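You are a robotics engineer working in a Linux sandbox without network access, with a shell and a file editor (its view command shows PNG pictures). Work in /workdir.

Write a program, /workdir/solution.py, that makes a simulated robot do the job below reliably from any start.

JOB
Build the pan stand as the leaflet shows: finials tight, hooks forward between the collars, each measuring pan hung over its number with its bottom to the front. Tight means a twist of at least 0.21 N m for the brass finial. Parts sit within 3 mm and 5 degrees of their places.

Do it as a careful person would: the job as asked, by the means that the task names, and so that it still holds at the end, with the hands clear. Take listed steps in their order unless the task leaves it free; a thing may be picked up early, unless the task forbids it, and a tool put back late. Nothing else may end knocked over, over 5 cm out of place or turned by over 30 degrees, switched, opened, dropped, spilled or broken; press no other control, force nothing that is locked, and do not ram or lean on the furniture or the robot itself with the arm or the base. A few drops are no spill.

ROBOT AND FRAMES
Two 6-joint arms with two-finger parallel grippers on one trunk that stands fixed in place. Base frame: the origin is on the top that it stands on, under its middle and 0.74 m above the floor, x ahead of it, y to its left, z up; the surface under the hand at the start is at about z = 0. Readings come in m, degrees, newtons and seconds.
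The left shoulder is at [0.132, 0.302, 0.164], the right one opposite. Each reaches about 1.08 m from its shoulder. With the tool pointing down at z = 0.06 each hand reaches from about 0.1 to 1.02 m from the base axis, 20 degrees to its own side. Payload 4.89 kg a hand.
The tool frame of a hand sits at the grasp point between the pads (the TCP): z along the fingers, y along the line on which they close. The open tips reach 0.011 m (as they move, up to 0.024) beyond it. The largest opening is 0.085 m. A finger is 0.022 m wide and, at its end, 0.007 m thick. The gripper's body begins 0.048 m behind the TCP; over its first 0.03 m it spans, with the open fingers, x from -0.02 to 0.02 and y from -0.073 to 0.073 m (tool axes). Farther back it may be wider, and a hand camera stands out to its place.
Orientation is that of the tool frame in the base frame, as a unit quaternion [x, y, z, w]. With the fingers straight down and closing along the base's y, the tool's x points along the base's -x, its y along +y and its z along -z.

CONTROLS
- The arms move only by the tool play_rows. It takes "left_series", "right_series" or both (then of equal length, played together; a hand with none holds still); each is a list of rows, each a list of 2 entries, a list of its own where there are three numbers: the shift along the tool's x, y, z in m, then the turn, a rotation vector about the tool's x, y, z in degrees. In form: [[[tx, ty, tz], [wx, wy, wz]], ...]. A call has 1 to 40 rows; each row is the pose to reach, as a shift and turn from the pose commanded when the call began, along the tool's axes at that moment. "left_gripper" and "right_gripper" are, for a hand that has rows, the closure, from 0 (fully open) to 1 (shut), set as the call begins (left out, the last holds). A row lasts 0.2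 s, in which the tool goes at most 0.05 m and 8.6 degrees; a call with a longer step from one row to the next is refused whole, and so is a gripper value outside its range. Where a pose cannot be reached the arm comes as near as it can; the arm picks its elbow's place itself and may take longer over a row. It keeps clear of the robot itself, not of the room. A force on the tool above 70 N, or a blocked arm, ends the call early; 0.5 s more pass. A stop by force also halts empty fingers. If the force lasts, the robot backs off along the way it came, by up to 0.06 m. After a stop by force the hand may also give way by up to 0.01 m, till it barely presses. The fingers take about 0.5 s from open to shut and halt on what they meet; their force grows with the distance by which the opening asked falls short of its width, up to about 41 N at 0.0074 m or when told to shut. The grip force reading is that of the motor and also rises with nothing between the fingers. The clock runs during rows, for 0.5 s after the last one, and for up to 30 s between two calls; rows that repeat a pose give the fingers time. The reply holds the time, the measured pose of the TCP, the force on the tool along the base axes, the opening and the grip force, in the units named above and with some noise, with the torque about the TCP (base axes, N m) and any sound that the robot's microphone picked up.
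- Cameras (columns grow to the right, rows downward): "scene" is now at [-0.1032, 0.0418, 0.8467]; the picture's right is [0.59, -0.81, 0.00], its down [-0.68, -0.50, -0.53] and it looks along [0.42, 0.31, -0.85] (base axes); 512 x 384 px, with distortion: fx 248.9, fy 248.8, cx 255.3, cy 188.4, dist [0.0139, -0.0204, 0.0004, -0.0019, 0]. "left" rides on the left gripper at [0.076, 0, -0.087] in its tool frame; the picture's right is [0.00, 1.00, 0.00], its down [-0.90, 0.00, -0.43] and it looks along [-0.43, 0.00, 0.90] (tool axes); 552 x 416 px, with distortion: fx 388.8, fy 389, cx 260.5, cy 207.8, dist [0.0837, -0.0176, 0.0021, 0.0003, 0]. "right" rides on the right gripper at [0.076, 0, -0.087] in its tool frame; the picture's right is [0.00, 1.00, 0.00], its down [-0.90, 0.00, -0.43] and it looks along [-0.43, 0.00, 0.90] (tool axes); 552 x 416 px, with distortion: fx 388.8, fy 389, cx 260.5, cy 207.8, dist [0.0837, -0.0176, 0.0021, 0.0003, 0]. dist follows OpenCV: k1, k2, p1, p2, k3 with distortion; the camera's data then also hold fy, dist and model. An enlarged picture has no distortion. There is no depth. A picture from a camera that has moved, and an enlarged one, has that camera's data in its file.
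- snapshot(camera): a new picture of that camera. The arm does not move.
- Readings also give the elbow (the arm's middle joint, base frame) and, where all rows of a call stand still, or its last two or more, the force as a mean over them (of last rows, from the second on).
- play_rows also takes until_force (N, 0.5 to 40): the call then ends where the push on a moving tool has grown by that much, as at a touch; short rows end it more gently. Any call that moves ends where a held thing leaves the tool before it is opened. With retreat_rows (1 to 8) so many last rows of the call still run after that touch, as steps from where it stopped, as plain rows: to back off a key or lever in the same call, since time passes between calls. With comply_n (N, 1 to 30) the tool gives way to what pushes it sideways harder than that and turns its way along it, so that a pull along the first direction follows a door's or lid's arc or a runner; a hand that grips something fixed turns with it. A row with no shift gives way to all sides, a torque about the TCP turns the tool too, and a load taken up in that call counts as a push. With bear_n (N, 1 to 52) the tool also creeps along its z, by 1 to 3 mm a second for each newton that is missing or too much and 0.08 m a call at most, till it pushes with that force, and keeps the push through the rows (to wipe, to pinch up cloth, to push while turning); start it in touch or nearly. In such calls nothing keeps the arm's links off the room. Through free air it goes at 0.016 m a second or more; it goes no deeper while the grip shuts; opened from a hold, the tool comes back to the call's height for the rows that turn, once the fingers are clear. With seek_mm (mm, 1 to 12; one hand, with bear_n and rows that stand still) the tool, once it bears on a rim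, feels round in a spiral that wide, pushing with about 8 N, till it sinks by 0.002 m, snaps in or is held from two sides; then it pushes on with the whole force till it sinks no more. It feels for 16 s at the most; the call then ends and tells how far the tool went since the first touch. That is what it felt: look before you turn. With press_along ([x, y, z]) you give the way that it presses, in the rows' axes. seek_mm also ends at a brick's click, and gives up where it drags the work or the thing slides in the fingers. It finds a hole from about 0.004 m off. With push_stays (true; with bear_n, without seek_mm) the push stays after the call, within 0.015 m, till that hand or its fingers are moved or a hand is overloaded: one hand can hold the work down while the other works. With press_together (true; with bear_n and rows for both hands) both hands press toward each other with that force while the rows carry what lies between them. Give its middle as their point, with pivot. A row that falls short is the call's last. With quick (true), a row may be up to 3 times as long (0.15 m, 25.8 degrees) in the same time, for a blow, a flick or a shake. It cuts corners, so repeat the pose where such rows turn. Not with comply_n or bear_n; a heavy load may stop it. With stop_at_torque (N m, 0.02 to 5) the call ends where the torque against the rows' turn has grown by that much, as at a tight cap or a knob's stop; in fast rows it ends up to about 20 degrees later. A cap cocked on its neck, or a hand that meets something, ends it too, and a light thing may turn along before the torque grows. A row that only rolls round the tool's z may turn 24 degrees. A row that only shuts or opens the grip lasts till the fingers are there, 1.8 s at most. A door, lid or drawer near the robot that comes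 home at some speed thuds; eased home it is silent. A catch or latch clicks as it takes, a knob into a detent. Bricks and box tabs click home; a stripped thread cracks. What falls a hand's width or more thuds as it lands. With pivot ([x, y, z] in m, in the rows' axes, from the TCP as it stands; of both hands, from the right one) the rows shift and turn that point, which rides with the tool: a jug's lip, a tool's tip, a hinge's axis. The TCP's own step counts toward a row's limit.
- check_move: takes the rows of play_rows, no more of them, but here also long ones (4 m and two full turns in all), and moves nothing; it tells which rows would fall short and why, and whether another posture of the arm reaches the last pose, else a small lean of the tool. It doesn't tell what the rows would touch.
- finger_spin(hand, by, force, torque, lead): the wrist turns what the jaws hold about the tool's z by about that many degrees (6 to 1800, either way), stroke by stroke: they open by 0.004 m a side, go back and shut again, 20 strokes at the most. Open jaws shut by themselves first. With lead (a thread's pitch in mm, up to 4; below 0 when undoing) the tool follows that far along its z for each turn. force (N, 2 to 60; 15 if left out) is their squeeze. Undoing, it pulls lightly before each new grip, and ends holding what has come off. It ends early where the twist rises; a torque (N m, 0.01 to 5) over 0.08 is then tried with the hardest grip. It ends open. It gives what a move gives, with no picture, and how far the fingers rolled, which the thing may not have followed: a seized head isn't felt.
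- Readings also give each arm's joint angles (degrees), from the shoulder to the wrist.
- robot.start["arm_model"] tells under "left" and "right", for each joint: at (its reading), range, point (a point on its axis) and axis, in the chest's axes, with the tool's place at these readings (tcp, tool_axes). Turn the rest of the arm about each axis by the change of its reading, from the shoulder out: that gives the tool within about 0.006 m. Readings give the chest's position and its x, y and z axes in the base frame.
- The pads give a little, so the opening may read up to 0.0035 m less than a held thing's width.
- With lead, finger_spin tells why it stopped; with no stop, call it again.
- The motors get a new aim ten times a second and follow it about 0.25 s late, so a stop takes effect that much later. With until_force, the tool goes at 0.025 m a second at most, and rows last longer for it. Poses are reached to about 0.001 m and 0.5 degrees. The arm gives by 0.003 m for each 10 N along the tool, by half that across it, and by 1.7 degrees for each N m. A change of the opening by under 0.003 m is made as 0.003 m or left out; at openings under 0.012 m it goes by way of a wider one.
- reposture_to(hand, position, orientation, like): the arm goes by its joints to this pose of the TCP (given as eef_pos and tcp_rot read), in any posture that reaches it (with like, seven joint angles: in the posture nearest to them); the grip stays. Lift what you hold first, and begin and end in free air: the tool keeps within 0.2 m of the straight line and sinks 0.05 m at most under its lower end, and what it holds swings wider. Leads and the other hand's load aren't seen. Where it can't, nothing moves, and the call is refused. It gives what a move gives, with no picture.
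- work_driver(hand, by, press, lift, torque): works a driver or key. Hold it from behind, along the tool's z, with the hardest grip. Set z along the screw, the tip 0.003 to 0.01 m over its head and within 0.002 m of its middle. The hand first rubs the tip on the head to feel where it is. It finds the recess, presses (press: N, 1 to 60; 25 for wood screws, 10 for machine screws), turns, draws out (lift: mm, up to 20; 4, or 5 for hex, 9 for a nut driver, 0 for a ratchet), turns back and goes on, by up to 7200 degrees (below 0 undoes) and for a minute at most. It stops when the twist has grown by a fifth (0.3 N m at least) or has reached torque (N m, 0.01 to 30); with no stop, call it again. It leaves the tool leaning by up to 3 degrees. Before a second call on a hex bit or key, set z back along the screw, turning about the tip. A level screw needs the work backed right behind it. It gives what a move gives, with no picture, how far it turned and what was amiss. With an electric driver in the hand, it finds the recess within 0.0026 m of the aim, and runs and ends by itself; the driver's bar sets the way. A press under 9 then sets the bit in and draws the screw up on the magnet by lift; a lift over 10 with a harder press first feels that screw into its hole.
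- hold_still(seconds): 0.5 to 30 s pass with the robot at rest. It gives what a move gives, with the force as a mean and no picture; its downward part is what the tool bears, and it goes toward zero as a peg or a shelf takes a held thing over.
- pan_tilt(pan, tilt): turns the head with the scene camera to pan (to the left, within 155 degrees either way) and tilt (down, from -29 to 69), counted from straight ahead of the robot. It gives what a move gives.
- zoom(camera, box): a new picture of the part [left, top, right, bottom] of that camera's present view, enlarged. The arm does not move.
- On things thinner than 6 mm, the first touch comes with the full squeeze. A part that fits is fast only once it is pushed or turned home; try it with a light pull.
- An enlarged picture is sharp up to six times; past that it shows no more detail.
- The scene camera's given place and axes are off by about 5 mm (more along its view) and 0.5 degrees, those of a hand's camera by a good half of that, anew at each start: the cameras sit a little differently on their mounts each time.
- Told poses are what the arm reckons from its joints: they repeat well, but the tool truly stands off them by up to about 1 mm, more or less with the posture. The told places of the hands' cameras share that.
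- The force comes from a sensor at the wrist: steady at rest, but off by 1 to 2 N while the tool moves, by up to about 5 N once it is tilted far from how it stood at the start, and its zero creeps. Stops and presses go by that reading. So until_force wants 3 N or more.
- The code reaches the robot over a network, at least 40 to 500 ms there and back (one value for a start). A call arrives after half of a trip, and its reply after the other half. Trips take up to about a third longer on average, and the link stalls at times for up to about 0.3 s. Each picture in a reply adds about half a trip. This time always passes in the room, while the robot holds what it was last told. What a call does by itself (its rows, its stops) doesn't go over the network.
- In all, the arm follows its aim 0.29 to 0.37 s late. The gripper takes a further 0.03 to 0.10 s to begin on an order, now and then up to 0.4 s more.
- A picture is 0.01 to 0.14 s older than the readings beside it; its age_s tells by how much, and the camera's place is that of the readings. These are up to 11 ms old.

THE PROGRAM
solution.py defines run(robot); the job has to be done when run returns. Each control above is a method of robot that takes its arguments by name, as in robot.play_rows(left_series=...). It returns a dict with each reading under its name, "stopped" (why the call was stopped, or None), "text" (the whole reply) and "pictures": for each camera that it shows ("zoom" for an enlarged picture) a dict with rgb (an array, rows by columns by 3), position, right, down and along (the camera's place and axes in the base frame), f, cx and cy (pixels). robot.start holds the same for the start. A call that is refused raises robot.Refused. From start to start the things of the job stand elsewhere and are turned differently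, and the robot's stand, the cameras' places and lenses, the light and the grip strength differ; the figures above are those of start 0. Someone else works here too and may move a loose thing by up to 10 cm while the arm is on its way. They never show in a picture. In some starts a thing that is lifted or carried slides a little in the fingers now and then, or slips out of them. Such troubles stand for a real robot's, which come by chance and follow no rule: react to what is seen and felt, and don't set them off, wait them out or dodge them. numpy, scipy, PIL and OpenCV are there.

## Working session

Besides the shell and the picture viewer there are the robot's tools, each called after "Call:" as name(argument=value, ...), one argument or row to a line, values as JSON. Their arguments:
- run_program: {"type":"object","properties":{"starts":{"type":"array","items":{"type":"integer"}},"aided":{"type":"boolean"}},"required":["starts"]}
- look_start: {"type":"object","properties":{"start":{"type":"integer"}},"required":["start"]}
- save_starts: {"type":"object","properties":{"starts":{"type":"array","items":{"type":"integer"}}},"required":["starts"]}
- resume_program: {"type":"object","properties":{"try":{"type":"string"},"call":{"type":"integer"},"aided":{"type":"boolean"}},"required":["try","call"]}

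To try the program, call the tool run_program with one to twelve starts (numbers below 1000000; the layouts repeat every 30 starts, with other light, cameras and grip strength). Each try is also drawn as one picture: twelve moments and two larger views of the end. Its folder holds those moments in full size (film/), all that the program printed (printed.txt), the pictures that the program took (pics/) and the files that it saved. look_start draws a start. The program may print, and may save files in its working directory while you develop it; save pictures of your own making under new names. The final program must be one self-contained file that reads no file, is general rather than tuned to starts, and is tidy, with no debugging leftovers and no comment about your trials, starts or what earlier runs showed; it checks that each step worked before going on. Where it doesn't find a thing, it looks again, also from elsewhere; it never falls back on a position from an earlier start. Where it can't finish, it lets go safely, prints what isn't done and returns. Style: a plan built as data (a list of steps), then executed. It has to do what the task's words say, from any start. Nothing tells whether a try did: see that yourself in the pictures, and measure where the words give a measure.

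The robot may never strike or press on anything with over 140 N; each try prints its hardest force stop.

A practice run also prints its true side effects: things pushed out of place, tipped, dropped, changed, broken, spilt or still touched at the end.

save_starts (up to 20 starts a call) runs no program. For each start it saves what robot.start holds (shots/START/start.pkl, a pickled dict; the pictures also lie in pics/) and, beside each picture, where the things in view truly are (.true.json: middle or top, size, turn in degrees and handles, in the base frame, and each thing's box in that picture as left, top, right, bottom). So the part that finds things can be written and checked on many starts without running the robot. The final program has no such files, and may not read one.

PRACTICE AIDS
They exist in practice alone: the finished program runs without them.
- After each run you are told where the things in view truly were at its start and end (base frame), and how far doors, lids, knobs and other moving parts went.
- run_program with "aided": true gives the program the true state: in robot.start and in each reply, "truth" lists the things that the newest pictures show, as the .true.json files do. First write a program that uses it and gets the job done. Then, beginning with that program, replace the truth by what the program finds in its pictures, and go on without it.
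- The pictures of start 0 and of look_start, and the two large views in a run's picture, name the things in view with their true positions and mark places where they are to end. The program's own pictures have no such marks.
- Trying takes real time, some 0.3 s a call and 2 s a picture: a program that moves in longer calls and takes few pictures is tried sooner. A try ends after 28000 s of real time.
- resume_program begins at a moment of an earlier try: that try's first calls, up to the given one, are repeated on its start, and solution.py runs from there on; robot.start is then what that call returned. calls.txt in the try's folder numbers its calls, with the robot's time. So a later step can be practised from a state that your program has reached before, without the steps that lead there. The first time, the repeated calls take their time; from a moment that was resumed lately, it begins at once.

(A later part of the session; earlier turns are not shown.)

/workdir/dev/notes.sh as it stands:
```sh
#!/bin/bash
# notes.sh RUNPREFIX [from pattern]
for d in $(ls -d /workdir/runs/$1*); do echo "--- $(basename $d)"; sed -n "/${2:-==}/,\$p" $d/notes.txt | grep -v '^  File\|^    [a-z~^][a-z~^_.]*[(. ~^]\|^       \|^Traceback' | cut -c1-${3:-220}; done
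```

Call:
run_program(
  starts=[138,139,140,141,142,143,144,145,146,147,148,149],
)

```text
start 138: the program ran to its end; ended at 823 s after 282 calls; force stops 0; side effects: none; picture: runs/037_start138/film.png
truly, at the start (base frame, m): limestone foot middle [0.244, 0.57, 0.024], turned 92.0 degrees; square brass post middle [0.255, 0.192, 0.123], turned 82.0 degrees; square brass post middle [0.269, 0.29, 0.123], turned 82.0 degrees; collared brass rail middle [0.433, 0.626, 0.024], turned 122.0 degrees; saddle hook middle [0.365, 0.153, 0.049], turned 82.0 degrees; saddle hook middle [0.372, 0.201, 0.049], turned 82.0 degrees; saddle hook middle [0.379, 0.248, 0.049], turned 82.0 degrees; saddle hook middle [0.386, 0.296, 0.049], turned 82.0 degrees; tiny measuring pan middle [0.249, 0.873, 0.024], turned -90.0 degrees; small measuring pan middle [0.407, 0.973, 0.026], turned -90.0 degrees; medium measuring pan middle [0.249, 0.973, 0.028], turned -90.0 degrees; large measuring pan middle [0.407, 0.873, 0.029], turned -90.0 degrees; brass finial middle [0.43, 0.154, 0.027], turned 75.0 degrees; brass finial middle [0.45, 0.244, 0.027], turned 75.0 degrees; pan stand leaflet middle [-0.007, 0.981, 0.133], turned 89.0 degrees; pan board middle [0.326, 0.923, 0.006], turned 90.0 degrees
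truly, at the end (base frame, m): limestone foot middle [0.301, 0.567, 0.024], turned 95.0 degrees; square brass post middle [0.287, 0.727, 0.132], turned 93.0 degrees; square brass post middle [0.314, 0.408, 0.132], turned 93.0 degrees; collared brass rail middle [0.301, 0.568, 0.228], turned 95.0 degrees; saddle hook middle [0.364, 0.153, 0.049], turned 82.0 degrees; saddle hook middle [0.276, 0.377, 0.024], turned 60.0 degrees; saddle hook middle [0.318, 0.534, 0.212], turned 94.0 degrees; saddle hook middle [0.324, 0.462, 0.212], turned 95.0 degrees; brass finial middle [0.314, 0.408, 0.25], turned 46.0 degrees; hook board middle [0.361, 0.227, 0.037], turned 82.0 degrees; rail board middle [0.412, 0.566, 0.009], turned 92.0 degrees
hook 3 |    SLIP hook 2 hand [415.2 377.4 200.7] mm [ 87.31 -23.79 178.99] deg part [415.7 382.  184.7] mm [-3.09 -0.92 -4.21] deg from [357.4 202.4  75. ] mm [-9.24 -1.8   0.02] deg
END clock 823 real 662 calls 282 pics 96

start 139: the program ran to its end; ended at 1064 s after 394 calls; force stops 0; side effects: none; picture: runs/037_start139/film.png
truly, at the start (base frame, m): limestone foot middle [0.289, 0.414, 0.024], turned 82.0 degrees; square brass post middle [0.285, 0.035, 0.123], turned 90.0 degrees; square brass post middle [0.285, 0.135, 0.123], turned 90.0 degrees; collared brass rail middle [0.497, 0.411, 0.025], turned 84.0 degrees; saddle hook middle [0.399, 0.013, 0.049], turned 90.0 degrees; saddle hook middle [0.399, 0.061, 0.049], turned 90.0 degrees; saddle hook middle [0.399, 0.109, 0.049], turned 90.0 degrees; saddle hook middle [0.399, 0.157, 0.049], turned 90.0 degrees; tiny measuring pan middle [0.308, 0.696, 0.024], turned -85.0 degrees; large measuring pan middle [0.465, 0.709, 0.029],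 turned -85.0 degrees; brass finial middle [0.48, 0.035, 0.027], turned 90.0 degrees; brass finial middle [0.48, 0.135, 0.027], turned 90.0 degrees; rail board middle [0.497, 0.411, 0.009], turned 84.0 degrees; hook board middle [0.385, 0.085, 0.037], turned 90.0 degrees; pan board middle [0.38, 0.752, 0.006], turned 95.0 degrees
truly, at the end (base frame, m): limestone foot middle [0.361, 0.411, 0.024], turned 87.0 degrees; square brass post middle [0.369, 0.571, 0.132], turned 85.0 degrees; square brass post middle [0.352, 0.251, 0.132], turned 86.0 degrees; collared brass rail middle [0.36, 0.411, 0.228], turned 87.0 degrees; saddle hook middle [0.379, 0.518, 0.211], turned 87.0 degrees; saddle hook middle [0.375, 0.446, 0.211], turned 87.0 degrees; saddle hook middle [0.372, 0.375, 0.211], turned 87.0 degrees; saddle hook middle [0.368, 0.302, 0.211], turned 87.0 degrees; tiny measuring pan middle [0.377, 0.302, 0.143], turned -92.0 degrees; small measuring pan middle [0.38, 0.375, 0.139], turned -93.0 degrees; medium measuring pan middle [0.383, 0.446, 0.136], turned -93.0 degrees; large measuring pan middle [0.388, 0.518, 0.133], turned -93.0 degrees; brass finial middle [0.353, 0.251, 0.25], turned 62.0 degrees; rail board middle [0.497, 0.411, 0.009], turned 84.0 degrees; pan board middle [0.38, 0.752, 0.006], turned 95.0 degrees
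80 ml pan |    refit 80 ml pan [134] 0.54  [ 1.1 -0.5  0.3] mm [ 0.83  0.74 -1.44] deg
END clock 1064 real 818 calls 394 pics 135

start 140: the program ran to its end; ended at 745 s after 214 calls; force stops 0; side effects: none; picture: runs/037_start140/film.png
truly, at the start (base frame, m): limestone foot middle [0.3, 0.564, 0.024], turned 84.0 degrees; square brass post middle [0.308, 0.162, 0.123], turned 93.0 degrees; square brass post middle [0.304, 0.262, 0.123], turned 92.0 degrees; collared brass rail middle [0.457, 0.6, 0.024], turned -86.0 degrees; saddle hook middle [0.423, 0.146, 0.049], turned 93.0 degrees; saddle hook middle [0.419, 0.242, 0.049], turned 93.0 degrees; saddle hook middle [0.416, 0.29, 0.049], turned 93.0 degrees; tiny measuring pan middle [0.298, 0.85, 0.024], turned -90.0 degrees; small measuring pan middle [0.456, 0.95, 0.026], turned -90.0 degrees; medium measuring pan middle [0.298, 0.95, 0.028], turned -90.0 degrees; large measuring pan middle [0.456, 0.85, 0.029], turned -90.0 degrees; brass finial middle [0.518, 0.166, 0.027], turned 167.0 degrees; brass finial middle [0.498, 0.272, 0.027], turned 93.0 degrees; pan board middle [0.375, 0.9, 0.006], turned 90.0 degrees; pan stand leaflet middle [0.072, 0.874, 0.133], turned 93.0 degrees; teal t-shirt middle [0.255, 1.198, 0.022], its own corners (two of the hem, then the upper outer ends) [[0.232, 1.249, 0.003], [0.261, 1.194, 0.002], [0.193, 1.166, 0.001], [0.37, 1.242, 0.001]], the middle of its top edge [0.29, 1.153, 0.002], 22% lying open
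truly, at the end (base frame, m): limestone foot middle [0.357, 0.575, 0.024], turned 85.0 degrees; square brass post middle [0.37, 0.735, 0.132], turned 83.0 degrees; square brass post middle [0.344, 0.416, 0.132], turned 84.0 degrees; collared brass rail middle [0.356, 0.575, 0.228], turned -95.0 degrees; saddle hook middle [0.423, 0.146, 0.049], turned 93.0 degrees; saddle hook middle [0.421, 0.194, 0.049], turned 93.0 degrees; saddle hook middle [0.419, 0.242, 0.049], turned 93.0 degrees; saddle hook middle [0.416, 0.29, 0.049], turned 93.0 degrees; tiny measuring pan middle [0.298, 0.85, 0.024], turned -90.0 degrees; small measuring pan middle [0.456, 0.95, 0.026], turned -90.0 degrees; medium measuring pan middle [0.298, 0.95, 0.028], turned -90.0 degrees; large measuring pan middle [0.456, 0.85, 0.029], turned -90.0 degrees; brass finial middle [0.37, 0.735, 0.25], turned 67.0 degrees; pan board middle [0.375, 0.9, 0.006], turned 90.0 degrees; rail board middle [0.478, 0.56, 0.009], turned 80.0 degrees; pan stand leaflet middle [0.072, 0.874, 0.133], turned 93.0 degrees
hook 1 | Not done: hook 1, hook 2, hook 3, hook 4, finding the pans, 25 ml pan, 40 ml pan, 60 ml pan, 80 ml pan
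END clock 745 real 605 calls 214 pics 76

start 141: the program ran to its end; ended at 1074 s after 417 calls; force stops 0; side effects: none; picture: runs/037_start141/film.png
truly, at the start (base frame, m): limestone foot middle [0.292, 0.409, 0.024], turned 95.0 degrees; square brass post middle [0.304, 0.014, 0.123], turned 93.0 degrees; square brass post middle [0.298, 0.114, 0.123], turned 93.0 degrees; collared brass rail middle [0.471, 0.404, 0.023], turned -117.0 degrees; saddle hook middle [0.419, -0.001, 0.049], turned 93.0 degrees; saddle hook middle [0.416, 0.047, 0.049], turned 93.0 degrees; saddle hook middle [0.414, 0.095, 0.049], turned 93.0 degrees; saddle hook middle [0.411, 0.143, 0.049], turned 93.0 degrees; tiny measuring pan middle [0.299, 0.705, 0.024], turned -93.0 degrees; small measuring pan middle [0.462, 0.796, 0.026], turned -93.0 degrees; medium measuring pan middle [0.304, 0.805, 0.028], turned -93.0 degrees; large measuring pan middle [0.457, 0.697, 0.029], turned -93.0 degrees; brass finial middle [0.499, 0.026, 0.027], turned 93.0 degrees; brass finial middle [0.492, 0.126, 0.027], turned 93.0 degrees; rail board middle [0.494, 0.417, 0.009], turned 81.0 degrees; pan board middle [0.378, 0.751, 0.006], turned 87.0 degrees
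truly, at the end (base frame, m): limestone foot middle [0.348, 0.414, 0.024], turned 93.0 degrees; square brass post middle [0.339, 0.574, 0.132], turned 92.0 degrees; square brass post middle [0.358, 0.254, 0.132], turned 92.0 degrees; collared brass rail middle [0.348, 0.413, 0.228], turned -87.0 degrees; saddle hook middle [0.355, 0.522, 0.211], turned 93.0 degrees; saddle hook middle [0.359, 0.45, 0.211], turned 93.0 degrees; saddle hook middle [0.368, 0.307, 0.211], turned 93.0 degrees; tiny measuring pan middle [0.376, 0.308, 0.143], turned -87.0 degrees; small measuring pan middle [0.373, 0.379, 0.139], turned -87.0 degrees; medium measuring pan middle [0.368, 0.451, 0.136], turned -87.0 degrees; large measuring pan middle [0.363, 0.523, 0.133], turned -85.0 degrees; brass finial middle [0.358, 0.254, 0.25], turned 70.0 degrees; rail board middle [0.494, 0.417, 0.009], turned 81.0 degrees; pan board middle [0.378, 0.751, 0.006], turned 87.0 degrees
80 ml pan |    refit 80 ml pan [149] 0.52  [ 0.5 -0.5  0.9] mm [ 0.36  0.79 -0.05] deg
END clock 1074 real 829 calls 417 pics 150

start 142: the program ran to its end; ended at 1108 s after 461 calls; force stops 0; side effects: none; picture: runs/037_start142/film.png
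truly, at the start (base frame, m): limestone foot middle [0.251, 0.568, 0.024], turned 82.0 degrees; square brass post middle [0.233, 0.173, 0.123], turned 88.0 degrees; square brass post middle [0.237, 0.273, 0.123], turned 88.0 degrees; collared brass rail middle [0.423, 0.631, 0.025], turned 75.0 degrees; saddle hook middle [0.346, 0.147, 0.049], turned 88.0 degrees; saddle hook middle [0.348, 0.195, 0.049], turned 88.0 degrees; saddle hook middle [0.35, 0.243, 0.049], turned 88.0 degrees; saddle hook middle [0.352, 0.291, 0.049], turned 88.0 degrees; brass finial middle [0.438, 0.184, 0.027], turned -92.0 degrees; brass finial middle [0.432, 0.266, 0.027], turned 88.0 degrees; hook board middle [0.335, 0.219, 0.037], turned 88.0 degrees; rail board middle [0.434, 0.567, 0.009], turned 90.0 degrees
truly, at the end (base frame, m): limestone foot middle [0.308, 0.572, 0.024], turned 91.0 degrees; square brass post middle [0.306, 0.732, 0.132], turned 89.0 degrees; square brass post middle [0.31, 0.412, 0.132], turned 89.0 degrees; collared brass rail middle [0.308, 0.571, 0.228], turned 91.0 degrees; saddle hook middle [0.32, 0.679, 0.211], turned 91.0 degrees; saddle hook middle [0.321, 0.608, 0.211], turned 91.0 degrees; saddle hook middle [0.322, 0.536, 0.211], turned 91.0 degrees; saddle hook middle [0.323, 0.464, 0.211], turned 91.0 degrees; tiny measuring pan middle [0.331, 0.464, 0.143], turned -89.0 degrees; small measuring pan middle [0.329, 0.536, 0.139], turned -89.0 degrees; medium measuring pan middle [0.33, 0.608, 0.136], turned -89.0 degrees; large measuring pan middle [0.328, 0.679, 0.133], turned -92.0 degrees; brass finial middle [0.311, 0.412, 0.25], turned -118.0 degrees; brass finial middle [0.306, 0.731, 0.25], turned 60.0 degrees; rail board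 middle [0.434, 0.567, 0.009], turned 90.0 degrees; pan board middle [0.325, 0.9, 0.006], turned 90.0 degrees
80 ml pan |    refit 80 ml pan [142] 0.61  [-1.3 -0.3 -3.1] mm [ 1.6   0.42 -2.64] deg
END clock 1108 real 837 calls 461 pics 143

start 143: the program ran to its end; ended at 672 s after 392 calls; force stops 0; side effects: none; picture: runs/037_start143/film.png
truly, at the start (base frame, m): limestone foot middle [0.279, 0.406, 0.024], turned 88.0 degrees; square brass post middle [0.287, 0.022, 0.123], turned 84.0 degrees; square brass post middle [0.298, 0.121, 0.123], turned 84.0 degrees; collared brass rail middle [0.533, 0.453, 0.009], turned -91.0 degrees; saddle hook middle [0.399, -0.013, 0.049], turned 84.0 degrees; saddle hook middle [0.404, 0.035, 0.049], turned 84.0 degrees; saddle hook middle [0.409, 0.083, 0.049], turned 84.0 degrees; saddle hook middle [0.414, 0.131, 0.049], turned 84.0 degrees; tiny measuring pan middle [0.306, 0.709, 0.024], turned -86.0 degrees; small measuring pan middle [0.457, 0.819, 0.026], turned -86.0 degrees; medium measuring pan middle [0.299, 0.809, 0.028], turned -86.0 degrees; large measuring pan middle [0.463, 0.72, 0.029], turned -86.0 degrees; brass finial middle [0.46, -0.005, 0.027], turned -133.0 degrees; brass finial middle [0.492, 0.1, 0.027], turned 84.0 degrees; hook board middle [0.392, 0.061, 0.037], turned 84.0 degrees; pan board middle [0.379, 0.764, 0.006], turned 94.0 degrees
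truly, at the end (base frame, m): limestone foot middle [0.351, 0.406, 0.024], turned 90.0 degrees; square brass post middle [0.35, 0.245, 0.132], turned 90.0 degrees; collared brass rail middle [0.533, 0.453, 0.009], turned -91.0 degrees; saddle hook middle [0.399, -0.013, 0.049], turned 84.0 degrees; saddle hook middle [0.404, 0.035, 0.049], turned 84.0 degrees; saddle hook middle [0.409, 0.083, 0.049], turned 84.0 degrees; saddle hook middle [0.414, 0.131, 0.049], turned 84.0 degrees; large measuring pan middle [0.463, 0.72, 0.029], turned -86.0 degrees; brass finial middle [0.46, -0.005, 0.027], turned -133.0 degrees; brass finial middle [0.492, 0.1, 0.027], turned 84.0 degrees; rail board middle [0.481, 0.426, 0.009], turned 90.0 degrees; pan board middle [0.379, 0.764, 0.006], turned 94.0 degrees; hook board middle [0.392, 0.061, 0.037], turned 84.0 degrees
rail | Not done: rail, finial 1, finial 2, hook 1, hook 2, hook 3, hook 4, finding the pans, 25 ml pan, 40 ml pan, 60 ml pan, 80 ml pan
END clock 672 real 489 calls 392 pics 150

start 144: the program ran to its end; ended at 353 s after 184 calls; force stops 0; side effects: none; picture: runs/037_start144/film.png
truly, at the start (base frame, m): limestone foot middle [0.258, 0.375, 0.024], turned 88.0 degrees; square brass post middle [0.239, -0.023, 0.123], turned 91.0 degrees; square brass post middle [0.237, 0.077, 0.123], turned 91.0 degrees; collared brass rail middle [0.445, 0.363, 0.025], turned 93.0 degrees; saddle hook middle [0.353, -0.044, 0.049], turned 91.0 degrees; saddle hook middle [0.353, 0.004, 0.049], turned 91.0 degrees; saddle hook middle [0.352, 0.052, 0.049], turned 91.0 degrees; saddle hook middle [0.352, 0.1, 0.049], turned 91.0 degrees; small measuring pan middle [0.407, 0.769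, 0.026], turned -90.0 degrees; large measuring pan middle [0.406, 0.669, 0.029], turned -90.0 degrees; brass finial middle [0.434, -0.021, 0.027], turned 91.0 degrees; brass finial middle [0.432, 0.079, 0.027], turned 91.0 degrees; hook board middle [0.338, 0.028, 0.037], turned 91.0 degrees; rail board middle [0.445, 0.363, 0.009], turned 93.0 degrees; pan board middle [0.325, 0.72, 0.006], turned 90.0 degrees
truly, at the end (base frame, m): limestone foot middle [0.308, 0.375, 0.024], turned 88.0 degrees; square brass post middle [0.235, -0.083, 0.02], turned -26.0 degrees; square brass post middle [0.302, 0.215, 0.132], turned 88.0 degrees; collared brass rail middle [0.445, 0.363, 0.025], turned 93.0 degrees; saddle hook middle [0.354, -0.043, 0.049], turned 91.0 degrees; saddle hook middle [0.353, 0.004, 0.049], turned 91.0 degrees; saddle hook middle [0.353, 0.052, 0.049], turned 91.0 degrees; saddle hook middle [0.411, 0.193, 0.014], turned 14.0 degrees; large measuring pan middle [0.406, 0.669, 0.029], turned -90.0 degrees; brass finial middle [0.434, -0.021, 0.027], turned 91.0 degrees; brass finial middle [0.432, 0.079, 0.027], turned 91.0 degrees; rail board middle [0.445, 0.363, 0.009], turned 93.0 degrees; pan board middle [0.325, 0.72, 0.006], turned 90.0 degrees
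post 2 | Not done: post 2, rail, finial 1, finial 2, hook 1, hook 2, hook 3, hook 4, finding the pans, 25 ml pan, 40 ml pan, 60 ml pan, 80 ml pan
END clock 353 real 313 calls 184 pics 74

start 145: the program ran to its end; ended at 569 s after 178 calls; force stops 0; side effects: none; picture: runs/037_start145/film.png
truly, at the start (base frame, m): limestone foot middle [0.231, 0.423, 0.024], turned 95.0 degrees; square brass post middle [0.248, 0.034, 0.123], turned 89.0 degrees; square brass post middle [0.249, 0.134, 0.123], turned 89.0 degrees; collared brass rail middle [0.458, 0.403, 0.027], turned 90.0 degrees; saddle hook middle [0.361, 0.01, 0.049], turned 89.0 degrees; saddle hook middle [0.362, 0.058, 0.049], turned 89.0 degrees; saddle hook middle [0.363, 0.106, 0.049], turned 89.0 degrees; large measuring pan middle [0.406, 0.7, 0.029], turned -90.0 degrees; brass finial middle [0.443, 0.03, 0.027], turned 89.0 degrees; brass finial middle [0.444, 0.13, 0.027], turned 89.0 degrees; hook board middle [0.348, 0.082, 0.037], turned 89.0 degrees; rail board middle [0.436, 0.429, 0.009], turned 93.0 degrees; pan board middle [0.325, 0.75, 0.006], turned 90.0 degrees
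truly, at the end (base frame, m): limestone foot middle [0.31, 0.426, 0.024], turned 94.0 degrees; square brass post middle [0.3, 0.586, 0.132], turned 94.0 degrees; square brass post middle [0.321, 0.267, 0.132], turned 93.0 degrees; collared brass rail middle [0.31, 0.427, 0.228], turned 94.0 degrees; saddle hook middle [0.361, 0.01, 0.049], turned 89.0 degrees; saddle hook middle [0.362, 0.058, 0.049], turned 89.0 degrees; saddle hook middle [0.363, 0.106, 0.049], turned 89.0 degrees; saddle hook middle [0.364, 0.154, 0.049], turned 89.0 degrees; brass finial middle [0.321, 0.267, 0.25], turned 58.0 degrees; brass finial middle [0.438, 0.063, 0.027], turned 88.0 degrees; hook board middle [0.348, 0.082, 0.037], turned 89.0 degrees; rail board middle [0.436, 0.429, 0.009], turned 93.0 degrees
finial 2 |    SLIP finial 2 hand [438.4  60.   84.7] mm [179.77   0.11 180.  ] deg part [438.5  60.   58.5] mm [-0.23 -0.11  0.  ] deg from [438.1  60.1  12. ] mm [0. 0. 0.] deg
END clock 569 real 449 calls 178 pics 62

start 146: the program ran to its end; ended at 1144 s after 405 calls; force stops 0; side effects: none; picture: runs/037_start146/film.png
truly, at the start (base frame, m): limestone foot middle [0.223, 0.471, 0.024], turned 88.0 degrees; square brass post middle [0.25, 0.065, 0.123], turned 83.0 degrees; square brass post middle [0.261, 0.164, 0.123], turned 83.0 degrees; collared brass rail middle [0.452, 0.481, 0.022], turned 111.0 degrees; saddle hook middle [0.361, 0.03, 0.049], turned 83.0 degrees; saddle hook middle [0.366, 0.077, 0.049], turned 83.0 degrees; saddle hook middle [0.372, 0.125, 0.049], turned 83.0 degrees; saddle hook middle [0.378, 0.173, 0.049], turned 83.0 degrees; tiny measuring pan middle [0.248, 0.75, 0.024], turned -90.0 degrees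; small measuring pan middle [0.406, 0.85, 0.026], turned -90.0 degrees; medium measuring pan middle [0.248, 0.85, 0.028], turned -90.0 degrees; large measuring pan middle [0.406, 0.75, 0.029], turned -90.0 degrees; brass finial middle [0.443, 0.042, 0.027], turned 83.0 degrees; brass finial middle [0.443, 0.16, 0.027], turned 115.0 degrees; hook board middle [0.355, 0.103, 0.037], turned 83.0 degrees; pan board middle [0.325, 0.8, 0.006], turned 90.0 degrees
truly, at the end (base frame, m): limestone foot middle [0.31, 0.47, 0.024], turned 91.0 degrees; square brass post middle [0.308, 0.63, 0.132], turned 89.0 degrees; square brass post middle [0.312, 0.31, 0.132], turned 89.0 degrees; collared brass rail middle [0.31, 0.47, 0.228], turned 91.0 degrees; saddle hook middle [0.321, 0.578, 0.211], turned 91.0 degrees; saddle hook middle [0.322, 0.506, 0.211], turned 91.0 degrees; saddle hook middle [0.323, 0.434, 0.211], turned 91.0 degrees; saddle hook middle [0.324, 0.362, 0.211], turned 91.0 degrees; tiny measuring pan middle [0.332, 0.361, 0.143], turned -89.0 degrees; small measuring pan middle [0.331, 0.434, 0.139], turned -89.0 degrees; medium measuring pan middle [0.331, 0.505, 0.136], turned -89.0 degrees; large measuring pan middle [0.329, 0.578, 0.133], turned -89.0 degrees; brass finial middle [0.312, 0.31, 0.25], turned 55.0 degrees; brass finial middle [0.308, 0.63, 0.25], turned 81.0 degrees; rail board middle [0.42, 0.462, 0.009], turned 92.0 degrees; pan board middle [0.325, 0.8, 0.006], turned 90.0 degrees
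80 ml pan |    refit 80 ml pan [143] 0.60  [2.8 0.5 2. ] mm [ 0.17  1.68 -0.94] deg
END clock 1144 real 847 calls 405 pics 144

start 147: the program ran to its end; ended at 1015 s after 392 calls; force stops 0; side effects: none; picture: runs/037_start147/film.png
truly, at the start (base frame, m): limestone foot middle [0.303, 0.411, 0.024], turned 85.0 degrees; square brass post middle [0.297, 0.024, 0.123], turned 85.0 degrees; square brass post middle [0.306, 0.124, 0.123], turned 85.0 degrees; collared brass rail middle [0.469, 0.415, 0.025], turned 78.0 degrees; saddle hook middle [0.409, -0.008, 0.049], turned 85.0 degrees; saddle hook middle [0.413, 0.04, 0.049], turned 85.0 degrees; saddle hook middle [0.417, 0.088, 0.049], turned 85.0 degrees; saddle hook middle [0.422, 0.136, 0.049], turned 85.0 degrees; tiny measuring pan middle [0.301, 0.715, 0.024], turned -92.0 degrees; small measuring pan middle [0.463, 0.808, 0.026], turned -92.0 degrees; large measuring pan middle [0.458, 0.709, 0.029], turned -92.0 degrees; brass finial middle [0.476, -0.006, 0.027], turned -54.0 degrees; brass finial middle [0.472, 0.109, 0.027], turned 178.0 degrees; hook board middle [0.401, 0.065, 0.037], turned 85.0 degrees; rail board middle [0.469, 0.415, 0.009], turned 78.0 degrees; pan board middle [0.379, 0.762, 0.006], turned 88.0 degrees
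truly, at the end (base frame, m): limestone foot middle [0.359, 0.396, 0.024], turned 85.0 degrees; square brass post middle [0.372, 0.556, 0.132], turned 84.0 degrees; square brass post middle [0.347, 0.237, 0.132], turned 84.0 degrees; collared brass rail middle [0.359, 0.397, 0.228], turned 85.0 degrees; saddle hook middle [0.382, 0.503, 0.211], turned 85.0 degrees; saddle hook middle [0.376, 0.432, 0.211], turned 85.0 degrees; saddle hook middle [0.364, 0.289, 0.211], turned 85.0 degrees; tiny measuring pan middle [0.372, 0.288, 0.143], turned -95.0 degrees; small measuring pan middle [0.378, 0.359, 0.139], turned -95.0 degrees; medium measuring pan middle [0.384, 0.431, 0.136], turned -95.0 degrees; large measuring pan middle [0.389, 0.503, 0.133], turned -95.0 degrees; brass finial middle [0.347, 0.237, 0.25], turned -83.0 degrees; rail board middle [0.474, 0.415, 0.009], turned 83.0 degrees; pan board middle [0.379, 0.762, 0.006], turned 88.0 degrees
80 ml pan |    refit 80 ml pan [135] 0.57  [ 1.6 -0.2  2.5] mm [ 0.37  1.98 -0.11] deg
END clock 1015 real 782 calls 392 pics 136

start 148: the program ran to its end; ended at 1078 s after 450 calls; force stops 0; side effects: none; picture: runs/037_start148/film.png
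truly, at the start (base frame, m): limestone foot middle [0.306, 0.424, 0.024], turned 74.0 degrees; square brass post middle [0.297, 0.014, 0.123], turned 95.0 degrees; square brass post middle [0.289, 0.114, 0.123], turned 95.0 degrees; collared brass rail middle [0.531, 0.471, 0.009], turned 93.0 degrees; saddle hook middle [0.413, 0.002, 0.049], turned 95.0 degrees; saddle hook middle [0.409, 0.05, 0.049], turned 95.0 degrees; saddle hook middle [0.405, 0.097, 0.049], turned 95.0 degrees; saddle hook middle [0.401, 0.145, 0.049], turned 95.0 degrees; tiny measuring pan middle [0.298, 0.712, 0.024], turned -91.0 degrees; small measuring pan middle [0.458, 0.808, 0.026], turned -91.0 degrees; large measuring pan middle [0.456, 0.708, 0.029], turned -91.0 degrees; brass finial middle [0.491, 0.03, 0.027], turned 95.0 degrees; brass finial middle [0.483, 0.13, 0.027], turned 95.0 degrees; hook board middle [0.393, 0.072, 0.037], turned 95.0 degrees; rail board middle [0.47, 0.42, 0.009], turned 90.0 degrees; pan board middle [0.376, 0.76, 0.006], turned 89.0 degrees
truly, at the end (base frame, m): limestone foot middle [0.356, 0.395, 0.024], turned 86.0 degrees; square brass post middle [0.366, 0.555, 0.132], turned 85.0 degrees; square brass post middle [0.347, 0.236, 0.132], turned 85.0 degrees; collared brass rail middle [0.357, 0.395, 0.228], turned 86.0 degrees; saddle hook middle [0.377, 0.502, 0.211], turned 86.0 degrees; saddle hook middle [0.373, 0.429, 0.211], turned 86.0 degrees; saddle hook middle [0.363, 0.286, 0.211], turned 86.0 degrees; tiny measuring pan middle [0.371, 0.285, 0.143], turned -94.0 degrees; small measuring pan middle [0.376, 0.357, 0.139], turned -94.0 degrees; medium measuring pan middle [0.38, 0.429, 0.136], turned -94.0 degrees; large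 measuring pan middle [0.386, 0.502, 0.133], turned -94.0 degrees; brass finial middle [0.347, 0.236, 0.25], turned 70.0 degrees; rail board middle [0.47, 0.42, 0.009], turned 90.0 degrees; pan board middle [0.376, 0.76, 0.006], turned 89.0 degrees; hook board middle [0.393, 0.072, 0.037], turned 95.0 degrees
80 ml pan |    refit 80 ml pan [156] 0.62  [-0.8 -0.6 -1.4] mm [ 0.46  0.11 -0.18] deg
END clock 1078 real 802 calls 450 pics 157

start 149: the program ran to its end; ended at 781 s after 263 calls; force stops 0; side effects: none; picture: runs/037_start149/film.png
truly, at the start (base frame, m): limestone foot middle [0.285, 0.407, 0.024], turned 91.0 degrees; square brass post middle [0.312, 0.021, 0.123], turned 92.0 degrees; square brass post middle [0.308, 0.121, 0.123], turned 92.0 degrees; collared brass rail middle [0.447, 0.42, 0.025], turned 89.0 degrees; saddle hook middle [0.427, 0.003, 0.049], turned 92.0 degrees; saddle hook middle [0.425, 0.051, 0.049], turned 92.0 degrees; saddle hook middle [0.423, 0.099, 0.049], turned 92.0 degrees; saddle hook middle [0.422, 0.147, 0.049], turned 92.0 degrees; tiny measuring pan middle [0.303, 0.716, 0.024], turned -85.0 degrees; small measuring pan middle [0.452, 0.829, 0.026], turned -85.0 degrees; medium measuring pan middle [0.295, 0.816, 0.028], turned -85.0 degrees; large measuring pan middle [0.46, 0.729, 0.029], turned -85.0 degrees; brass finial middle [0.516, 0.012, 0.027], turned -98.0 degrees; brass finial middle [0.503, 0.128, 0.027], turned 92.0 degrees; hook board middle [0.41, 0.075, 0.037], turned 92.0 degrees; rail board middle [0.447, 0.42, 0.009], turned 89.0 degrees
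truly, at the end (base frame, m): limestone foot middle [0.342, 0.404, 0.024], turned 89.0 degrees; square brass post middle [0.344, 0.564, 0.132], turned 87.0 degrees; square brass post middle [0.339, 0.244, 0.132], turned 87.0 degrees; collared brass rail middle [0.342, 0.404, 0.228], turned 89.0 degrees; saddle hook middle [0.229, 0.356, 0.007], turned -23.0 degrees; saddle hook middle [0.357, 0.44, 0.212], turned 89.0 degrees; saddle hook middle [0.355, 0.368, 0.212], turned 90.0 degrees; saddle hook middle [0.355, 0.296, 0.212], turned 90.0 degrees; brass finial middle [0.339, 0.244, 0.25], turned -128.0 degrees; rail board middle [0.447, 0.42, 0.009], turned 89.0 degrees
hook 4 |    SLIP hook 1 hand [413.7 462.  286.8] mm [ 89.38 -31.95 178.91] deg part [414.1 468.9 271.6] mm [-1.19 -0.92 -3.04] deg from [412.3   3.3  75. ] mm [ 1.42 -0.62 -0.05] deg
END clock 781 real 605 calls 263 pics 90
```

```bash
cd /workdir; dev/notes.sh 037_start140 "== 13" 180 | head -24; dev/notes.sh 037_start143 "== 10" 180 | head -24; dev/notes.sh 037_start144 "== 7" 200 | head -50
```

```text
--- 037_start140
== 13 hook 1 #214 t=745
hook 1: no room to take the hook 4
== 13 hook 1 #214 t=745
hook 1: no room to take the hook 4
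== 13 hook 1 #214 t=745
hook 1: no room to take the hook 4
== 13 hook 1 #214 t=745
hook 1: no room to take the hook 4
== 13 hook 1 #214 t=745
hook 1: no room to take the hook 4
== 13 hook 1 #214 t=745
hook 1: no room to take the hook 4
Not done: hook 1, hook 2, hook 3, hook 4, finding the pans, 25 ml pan, 40 ml pan, 60 ml pan, 80 ml pan
--- 037_start143
== 10 rail #87 t=208
   refit post 1 [30, 31] 0.72  [ 0.3 -0.1  0. ] mm [0.02 0.25 0.01] deg
   refit post 2 [32, 33] 0.74  [-0.  -0.1  0. ] mm [-0.02 -0.05  0.01] deg
   rail 0.5 [532.9 453.    9.3] mm [-0.92 -0.18  0.03] deg [0.05022857597354062, 0.37631912027320735]
   refit rail [40] 0.64  [-2.   0.1  0.5] mm [ 0.03 -0.    0.04] deg
   refit rail [41] 0.62  [-0.3 -0.1 -0. ] mm [ 0.04  0.   -0.13] deg
   refit rail [40, 41] 0.63  [-0.1 -0.   0. ] mm [0.1  0.01 0.08] deg
   #109 play_rows | stopped in row 7 (left hand): touch
   refit rail [42] 0.62  [ 0.3  0.4 -0.2] mm [-0.06  0.01 -0.08] deg
   refit rail [43] 0.52  [ 0.3 -0.1  0.4] mm [-0.01 -0.01  0.05] deg
   refit rail [42, 43] 0.58  [-0.   0.  -0.2] mm [-0.05  0.03  0.02] deg
   #116 play_rows | stopped in row 7 (left hand): touch
   refit rail [44] 0.69  [-0.2  0.   0.1] mm [ 0.02 -0.01  0.02] deg
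   refit rail [45] 0.59  [ 0.1 -0.1  0. ] mm [ 0.04 -0.01  0.05] deg
   refit rail [44, 45] 0.63  [-0.  0. -0.] mm [ 0.06 -0.   -0.04] deg
   #124 play_rows | stopped in row 7 (left hand): touch
   refit rail [46] 0.64  [-0.1  0.4  0. ] mm [-0.04 -0.   -0.08] deg
   refit rail [47] 0.54  [-0.  -0.1  0.1] mm [-0.01 -0.01  0.09] deg
   refit rail [46, 47] 0.59  [-0.  0. -0.] mm [-0.03  0.   -0.04] deg
   #131 play_rows | stopped in row 7 (left hand): touch
   refit rail [48] 0.65  [-0.3 -0.2 -0.1] mm [-0.03  0.   -0.07] deg
   refit rail [49] 0.55  [0.3 0.1 0.1] mm [ 0. -0.  0.] deg
   refit rail [48, 49] 0.60  [-0.1 -0.1 -0. ] mm [-0.05  0.01  0.  ] deg
--- 037_start144
== 7 post 1 #52 t=143
   refit post 1 [18] 0.80  [-0.2  0.2  0. ] mm [-0.02  0.22  0.21] deg
   refit post 1 [19] 0.61  [ 0.9 -0.8  0. ] mm [-0.1  -0.2  -0.15] deg
   refit post 1 [18, 19] 0.64  [ 0.  -0.1  0. ] mm [ 0.07 -0.01 -0.03] deg
   inspect 23 [0.81 0.81 0.81 0.38 0.19 0.25 0.81] [ 1.6  0.3 -2.4] mm [-0.11  0.    0.16] deg
   #68 play_rows | stopped in row 16 (left hand): touch
   refit post 1 [24] 0.77  [-1.6  0.1  0. ] mm [0.09 0.37 0.12] deg
== 8 foot #71 t=180
== 9 post 2 #71 t=180
   refit post 2 [25] 0.87  [ 0.8 -0.1  0. ] mm [-0.23  0.    0.12] deg
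   refit post 2 [26] 0.55  [ 0.2  0.2 -0. ] mm [ 0.47 -0.02  0.09] deg
   refit post 2 [25, 26] 0.60  [ 0.  -0.2  0. ] mm [-0.   -0.01 -0.05] deg
   inspect 30 [0.35 0.31 0.13 0.16 0.14 0.14 0.35] [0. 0. 0.] mm [0. 0. 0.] deg
post 2: the post 2 is not in the fingers as it should be
== 9 post 2 #86 t=212
   inspect 34 [0.32 0.31 0.1  0.15 0.17 0.14 0.32] [0. 0. 0.] mm [0. 0. 0.] deg
post 2: the post 2 is not in the fingers as it should be
   #95 play_rows | stopped in row 5 (left hand): touch
== 9 post 2 #97 t=238
   refit post 2 [35] 0.14 FAILED [ 1.3 -0.3  0. ] mm [-0.01 -3.41  0.59] deg
   spot post 2 [35] [0.34 0.33 0.32] FAILED
   spot post 2 [36] [0.46 0.21 0.16] [244. -23.  12.] mm [-0.31  0.86  0.08] deg
   refit post 2 [37] 0.34 FAILED [-1.2 -0.2 -0. ] mm [ 0.5  -1.95  0.09] deg
   spot post 2 [37] [0.35 0.33 0.26] FAILED
   spot post 2 [38] [0.45 0.24 0.17] [250.9 -23.   12. ] mm [-0.44 -0.27  0.08] deg
   refit post 2 [39] 0.29 FAILED [-0.3  0.2  0. ] mm [ 0.61 -2.12  0.52] deg
   spot post 2 [39] [0.33 0.24 0.15] FAILED
   spot post 2 [40] [0.32 0.18 0.17] FAILED
   spot post 2 [41] [0.33 0.27 0.24] FAILED
   spot post 2 [42] [0.36 0.26 0.16] [347.1  56.8  12. ] mm [5.76 0.34 1.06] deg
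   refit post 2 [43] 0.41  [-1.2 -2.1  0. ] mm [-0.52 -1.77 -1.56] deg
   refit post 2 [44] 0.32 FAILED [-4.3  0.6  0.1] mm [ 0.   -0.94 -0.79] deg
   refit post 2 [45] 0.16 FAILED [-0.2  2.3  0. ] mm [-0.8  -0.49 -0.66] deg
   spot post 2 [45] [0.28 0.25 0.19] FAILED
   spot post 2 [46] [0.31 0.23 0.2 ] FAILED
   spot post 2 [47] [0.24 0.19 0.18] FAILED
   spot post 2 [48] [0.52 0.47 0.46] [354.  194.6  12. ] mm [-1.93 -0.25 -0.17] deg
post 2: the fingers did not get round the post 2
== 9 post 2 #127 t=277
   refit post 2 [49] 0.11 FAILED [-0.2 -1.8 -0. ] mm [-0.12 -2.16  2.74] deg
   spot post 2 [49] [0.26 0.23 0.23] FAILED
   spot post 2 [50] [0.39 0.36 0.35] [362.8 329.5  12. ] mm [ 0.03 -0.03  0.02] deg
   refit post 2 [51] 0.36  [-0.7  0.6  0. ] mm [-1.45 -1.39 -0.71] deg
   refit post 2 [52] 0.22 FAILED [ 2.4  0.7 -0.1] mm [-0.77 -1.03 -2.83] deg
   refit post 2 [53] 0.29 FAILED [ 6.3  0.  -0.2] mm [-0.84 -0.58 -0.33] deg
   spot post 2 [53] [0.37 0.34 0.33] [347.2 313.1  12. ] mm [-1.74  1.32  1.12] deg
   refit post 2 [54] 0.39  [-0.4  1.5 -0. ] mm [-0.14  0.47 -3.32] deg
   refit post 2 [55] 0.17 FAILED [0.2 1.4 0.1] mm [-0.53  1.27 -2.77] deg
   refit post 2 [56] 0.36  [-0.5  1.4  0. ] mm [-0.14  0.6  -3.07] deg
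```

View /workdir/runs/037_start144/film.png

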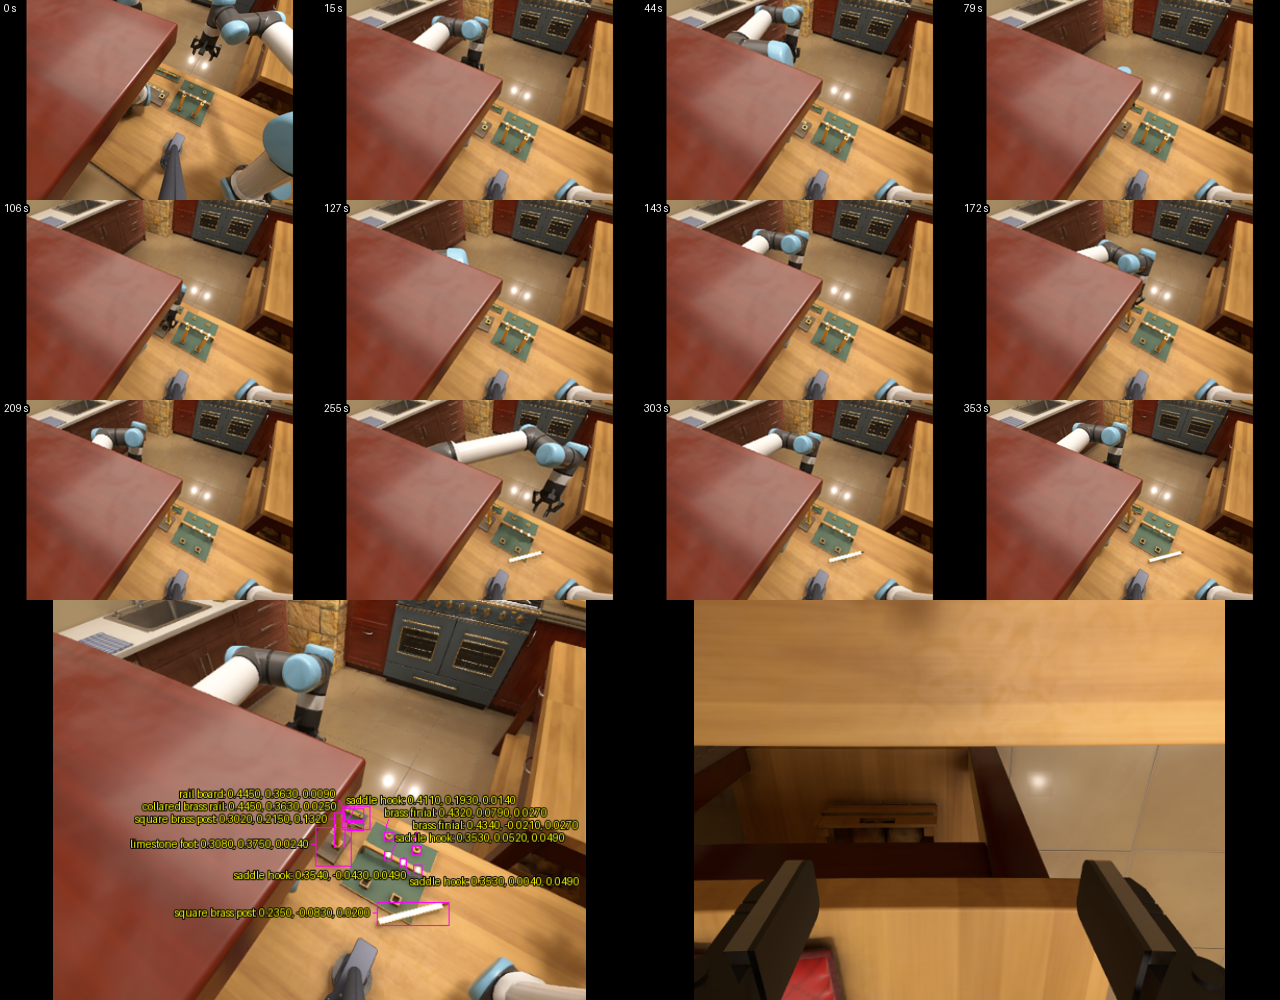

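```bash
cd /workdir; cat dev/show.py; python3 dev/show.py 037_start144 3 27 29 30 34 35 36
```

```text
from lib import *
# usage: show.py start n n n...  (r suffix: raw; f: film frame)
L=load(rundir(sys.argv[1]));ims=[];lab=[]
for a in sys.argv[2:]:
    n=int(a.rstrip('r'));e=L[n];v=logview(e);im=v.rgb
    if not a.endswith('r'):
        for sh,p0,p1,scr in e['fits'][-2:]:
            v.screens=unplain(scr);v.rgb=im;im=overlay(v,[(unplain(sh),Pose(*p1))])
    ims.append(im);lab.append('%s %s'%(a,e['step']))
mont(ims,min(3,len(ims)),'/workdir/pics/a.png',lab)
```

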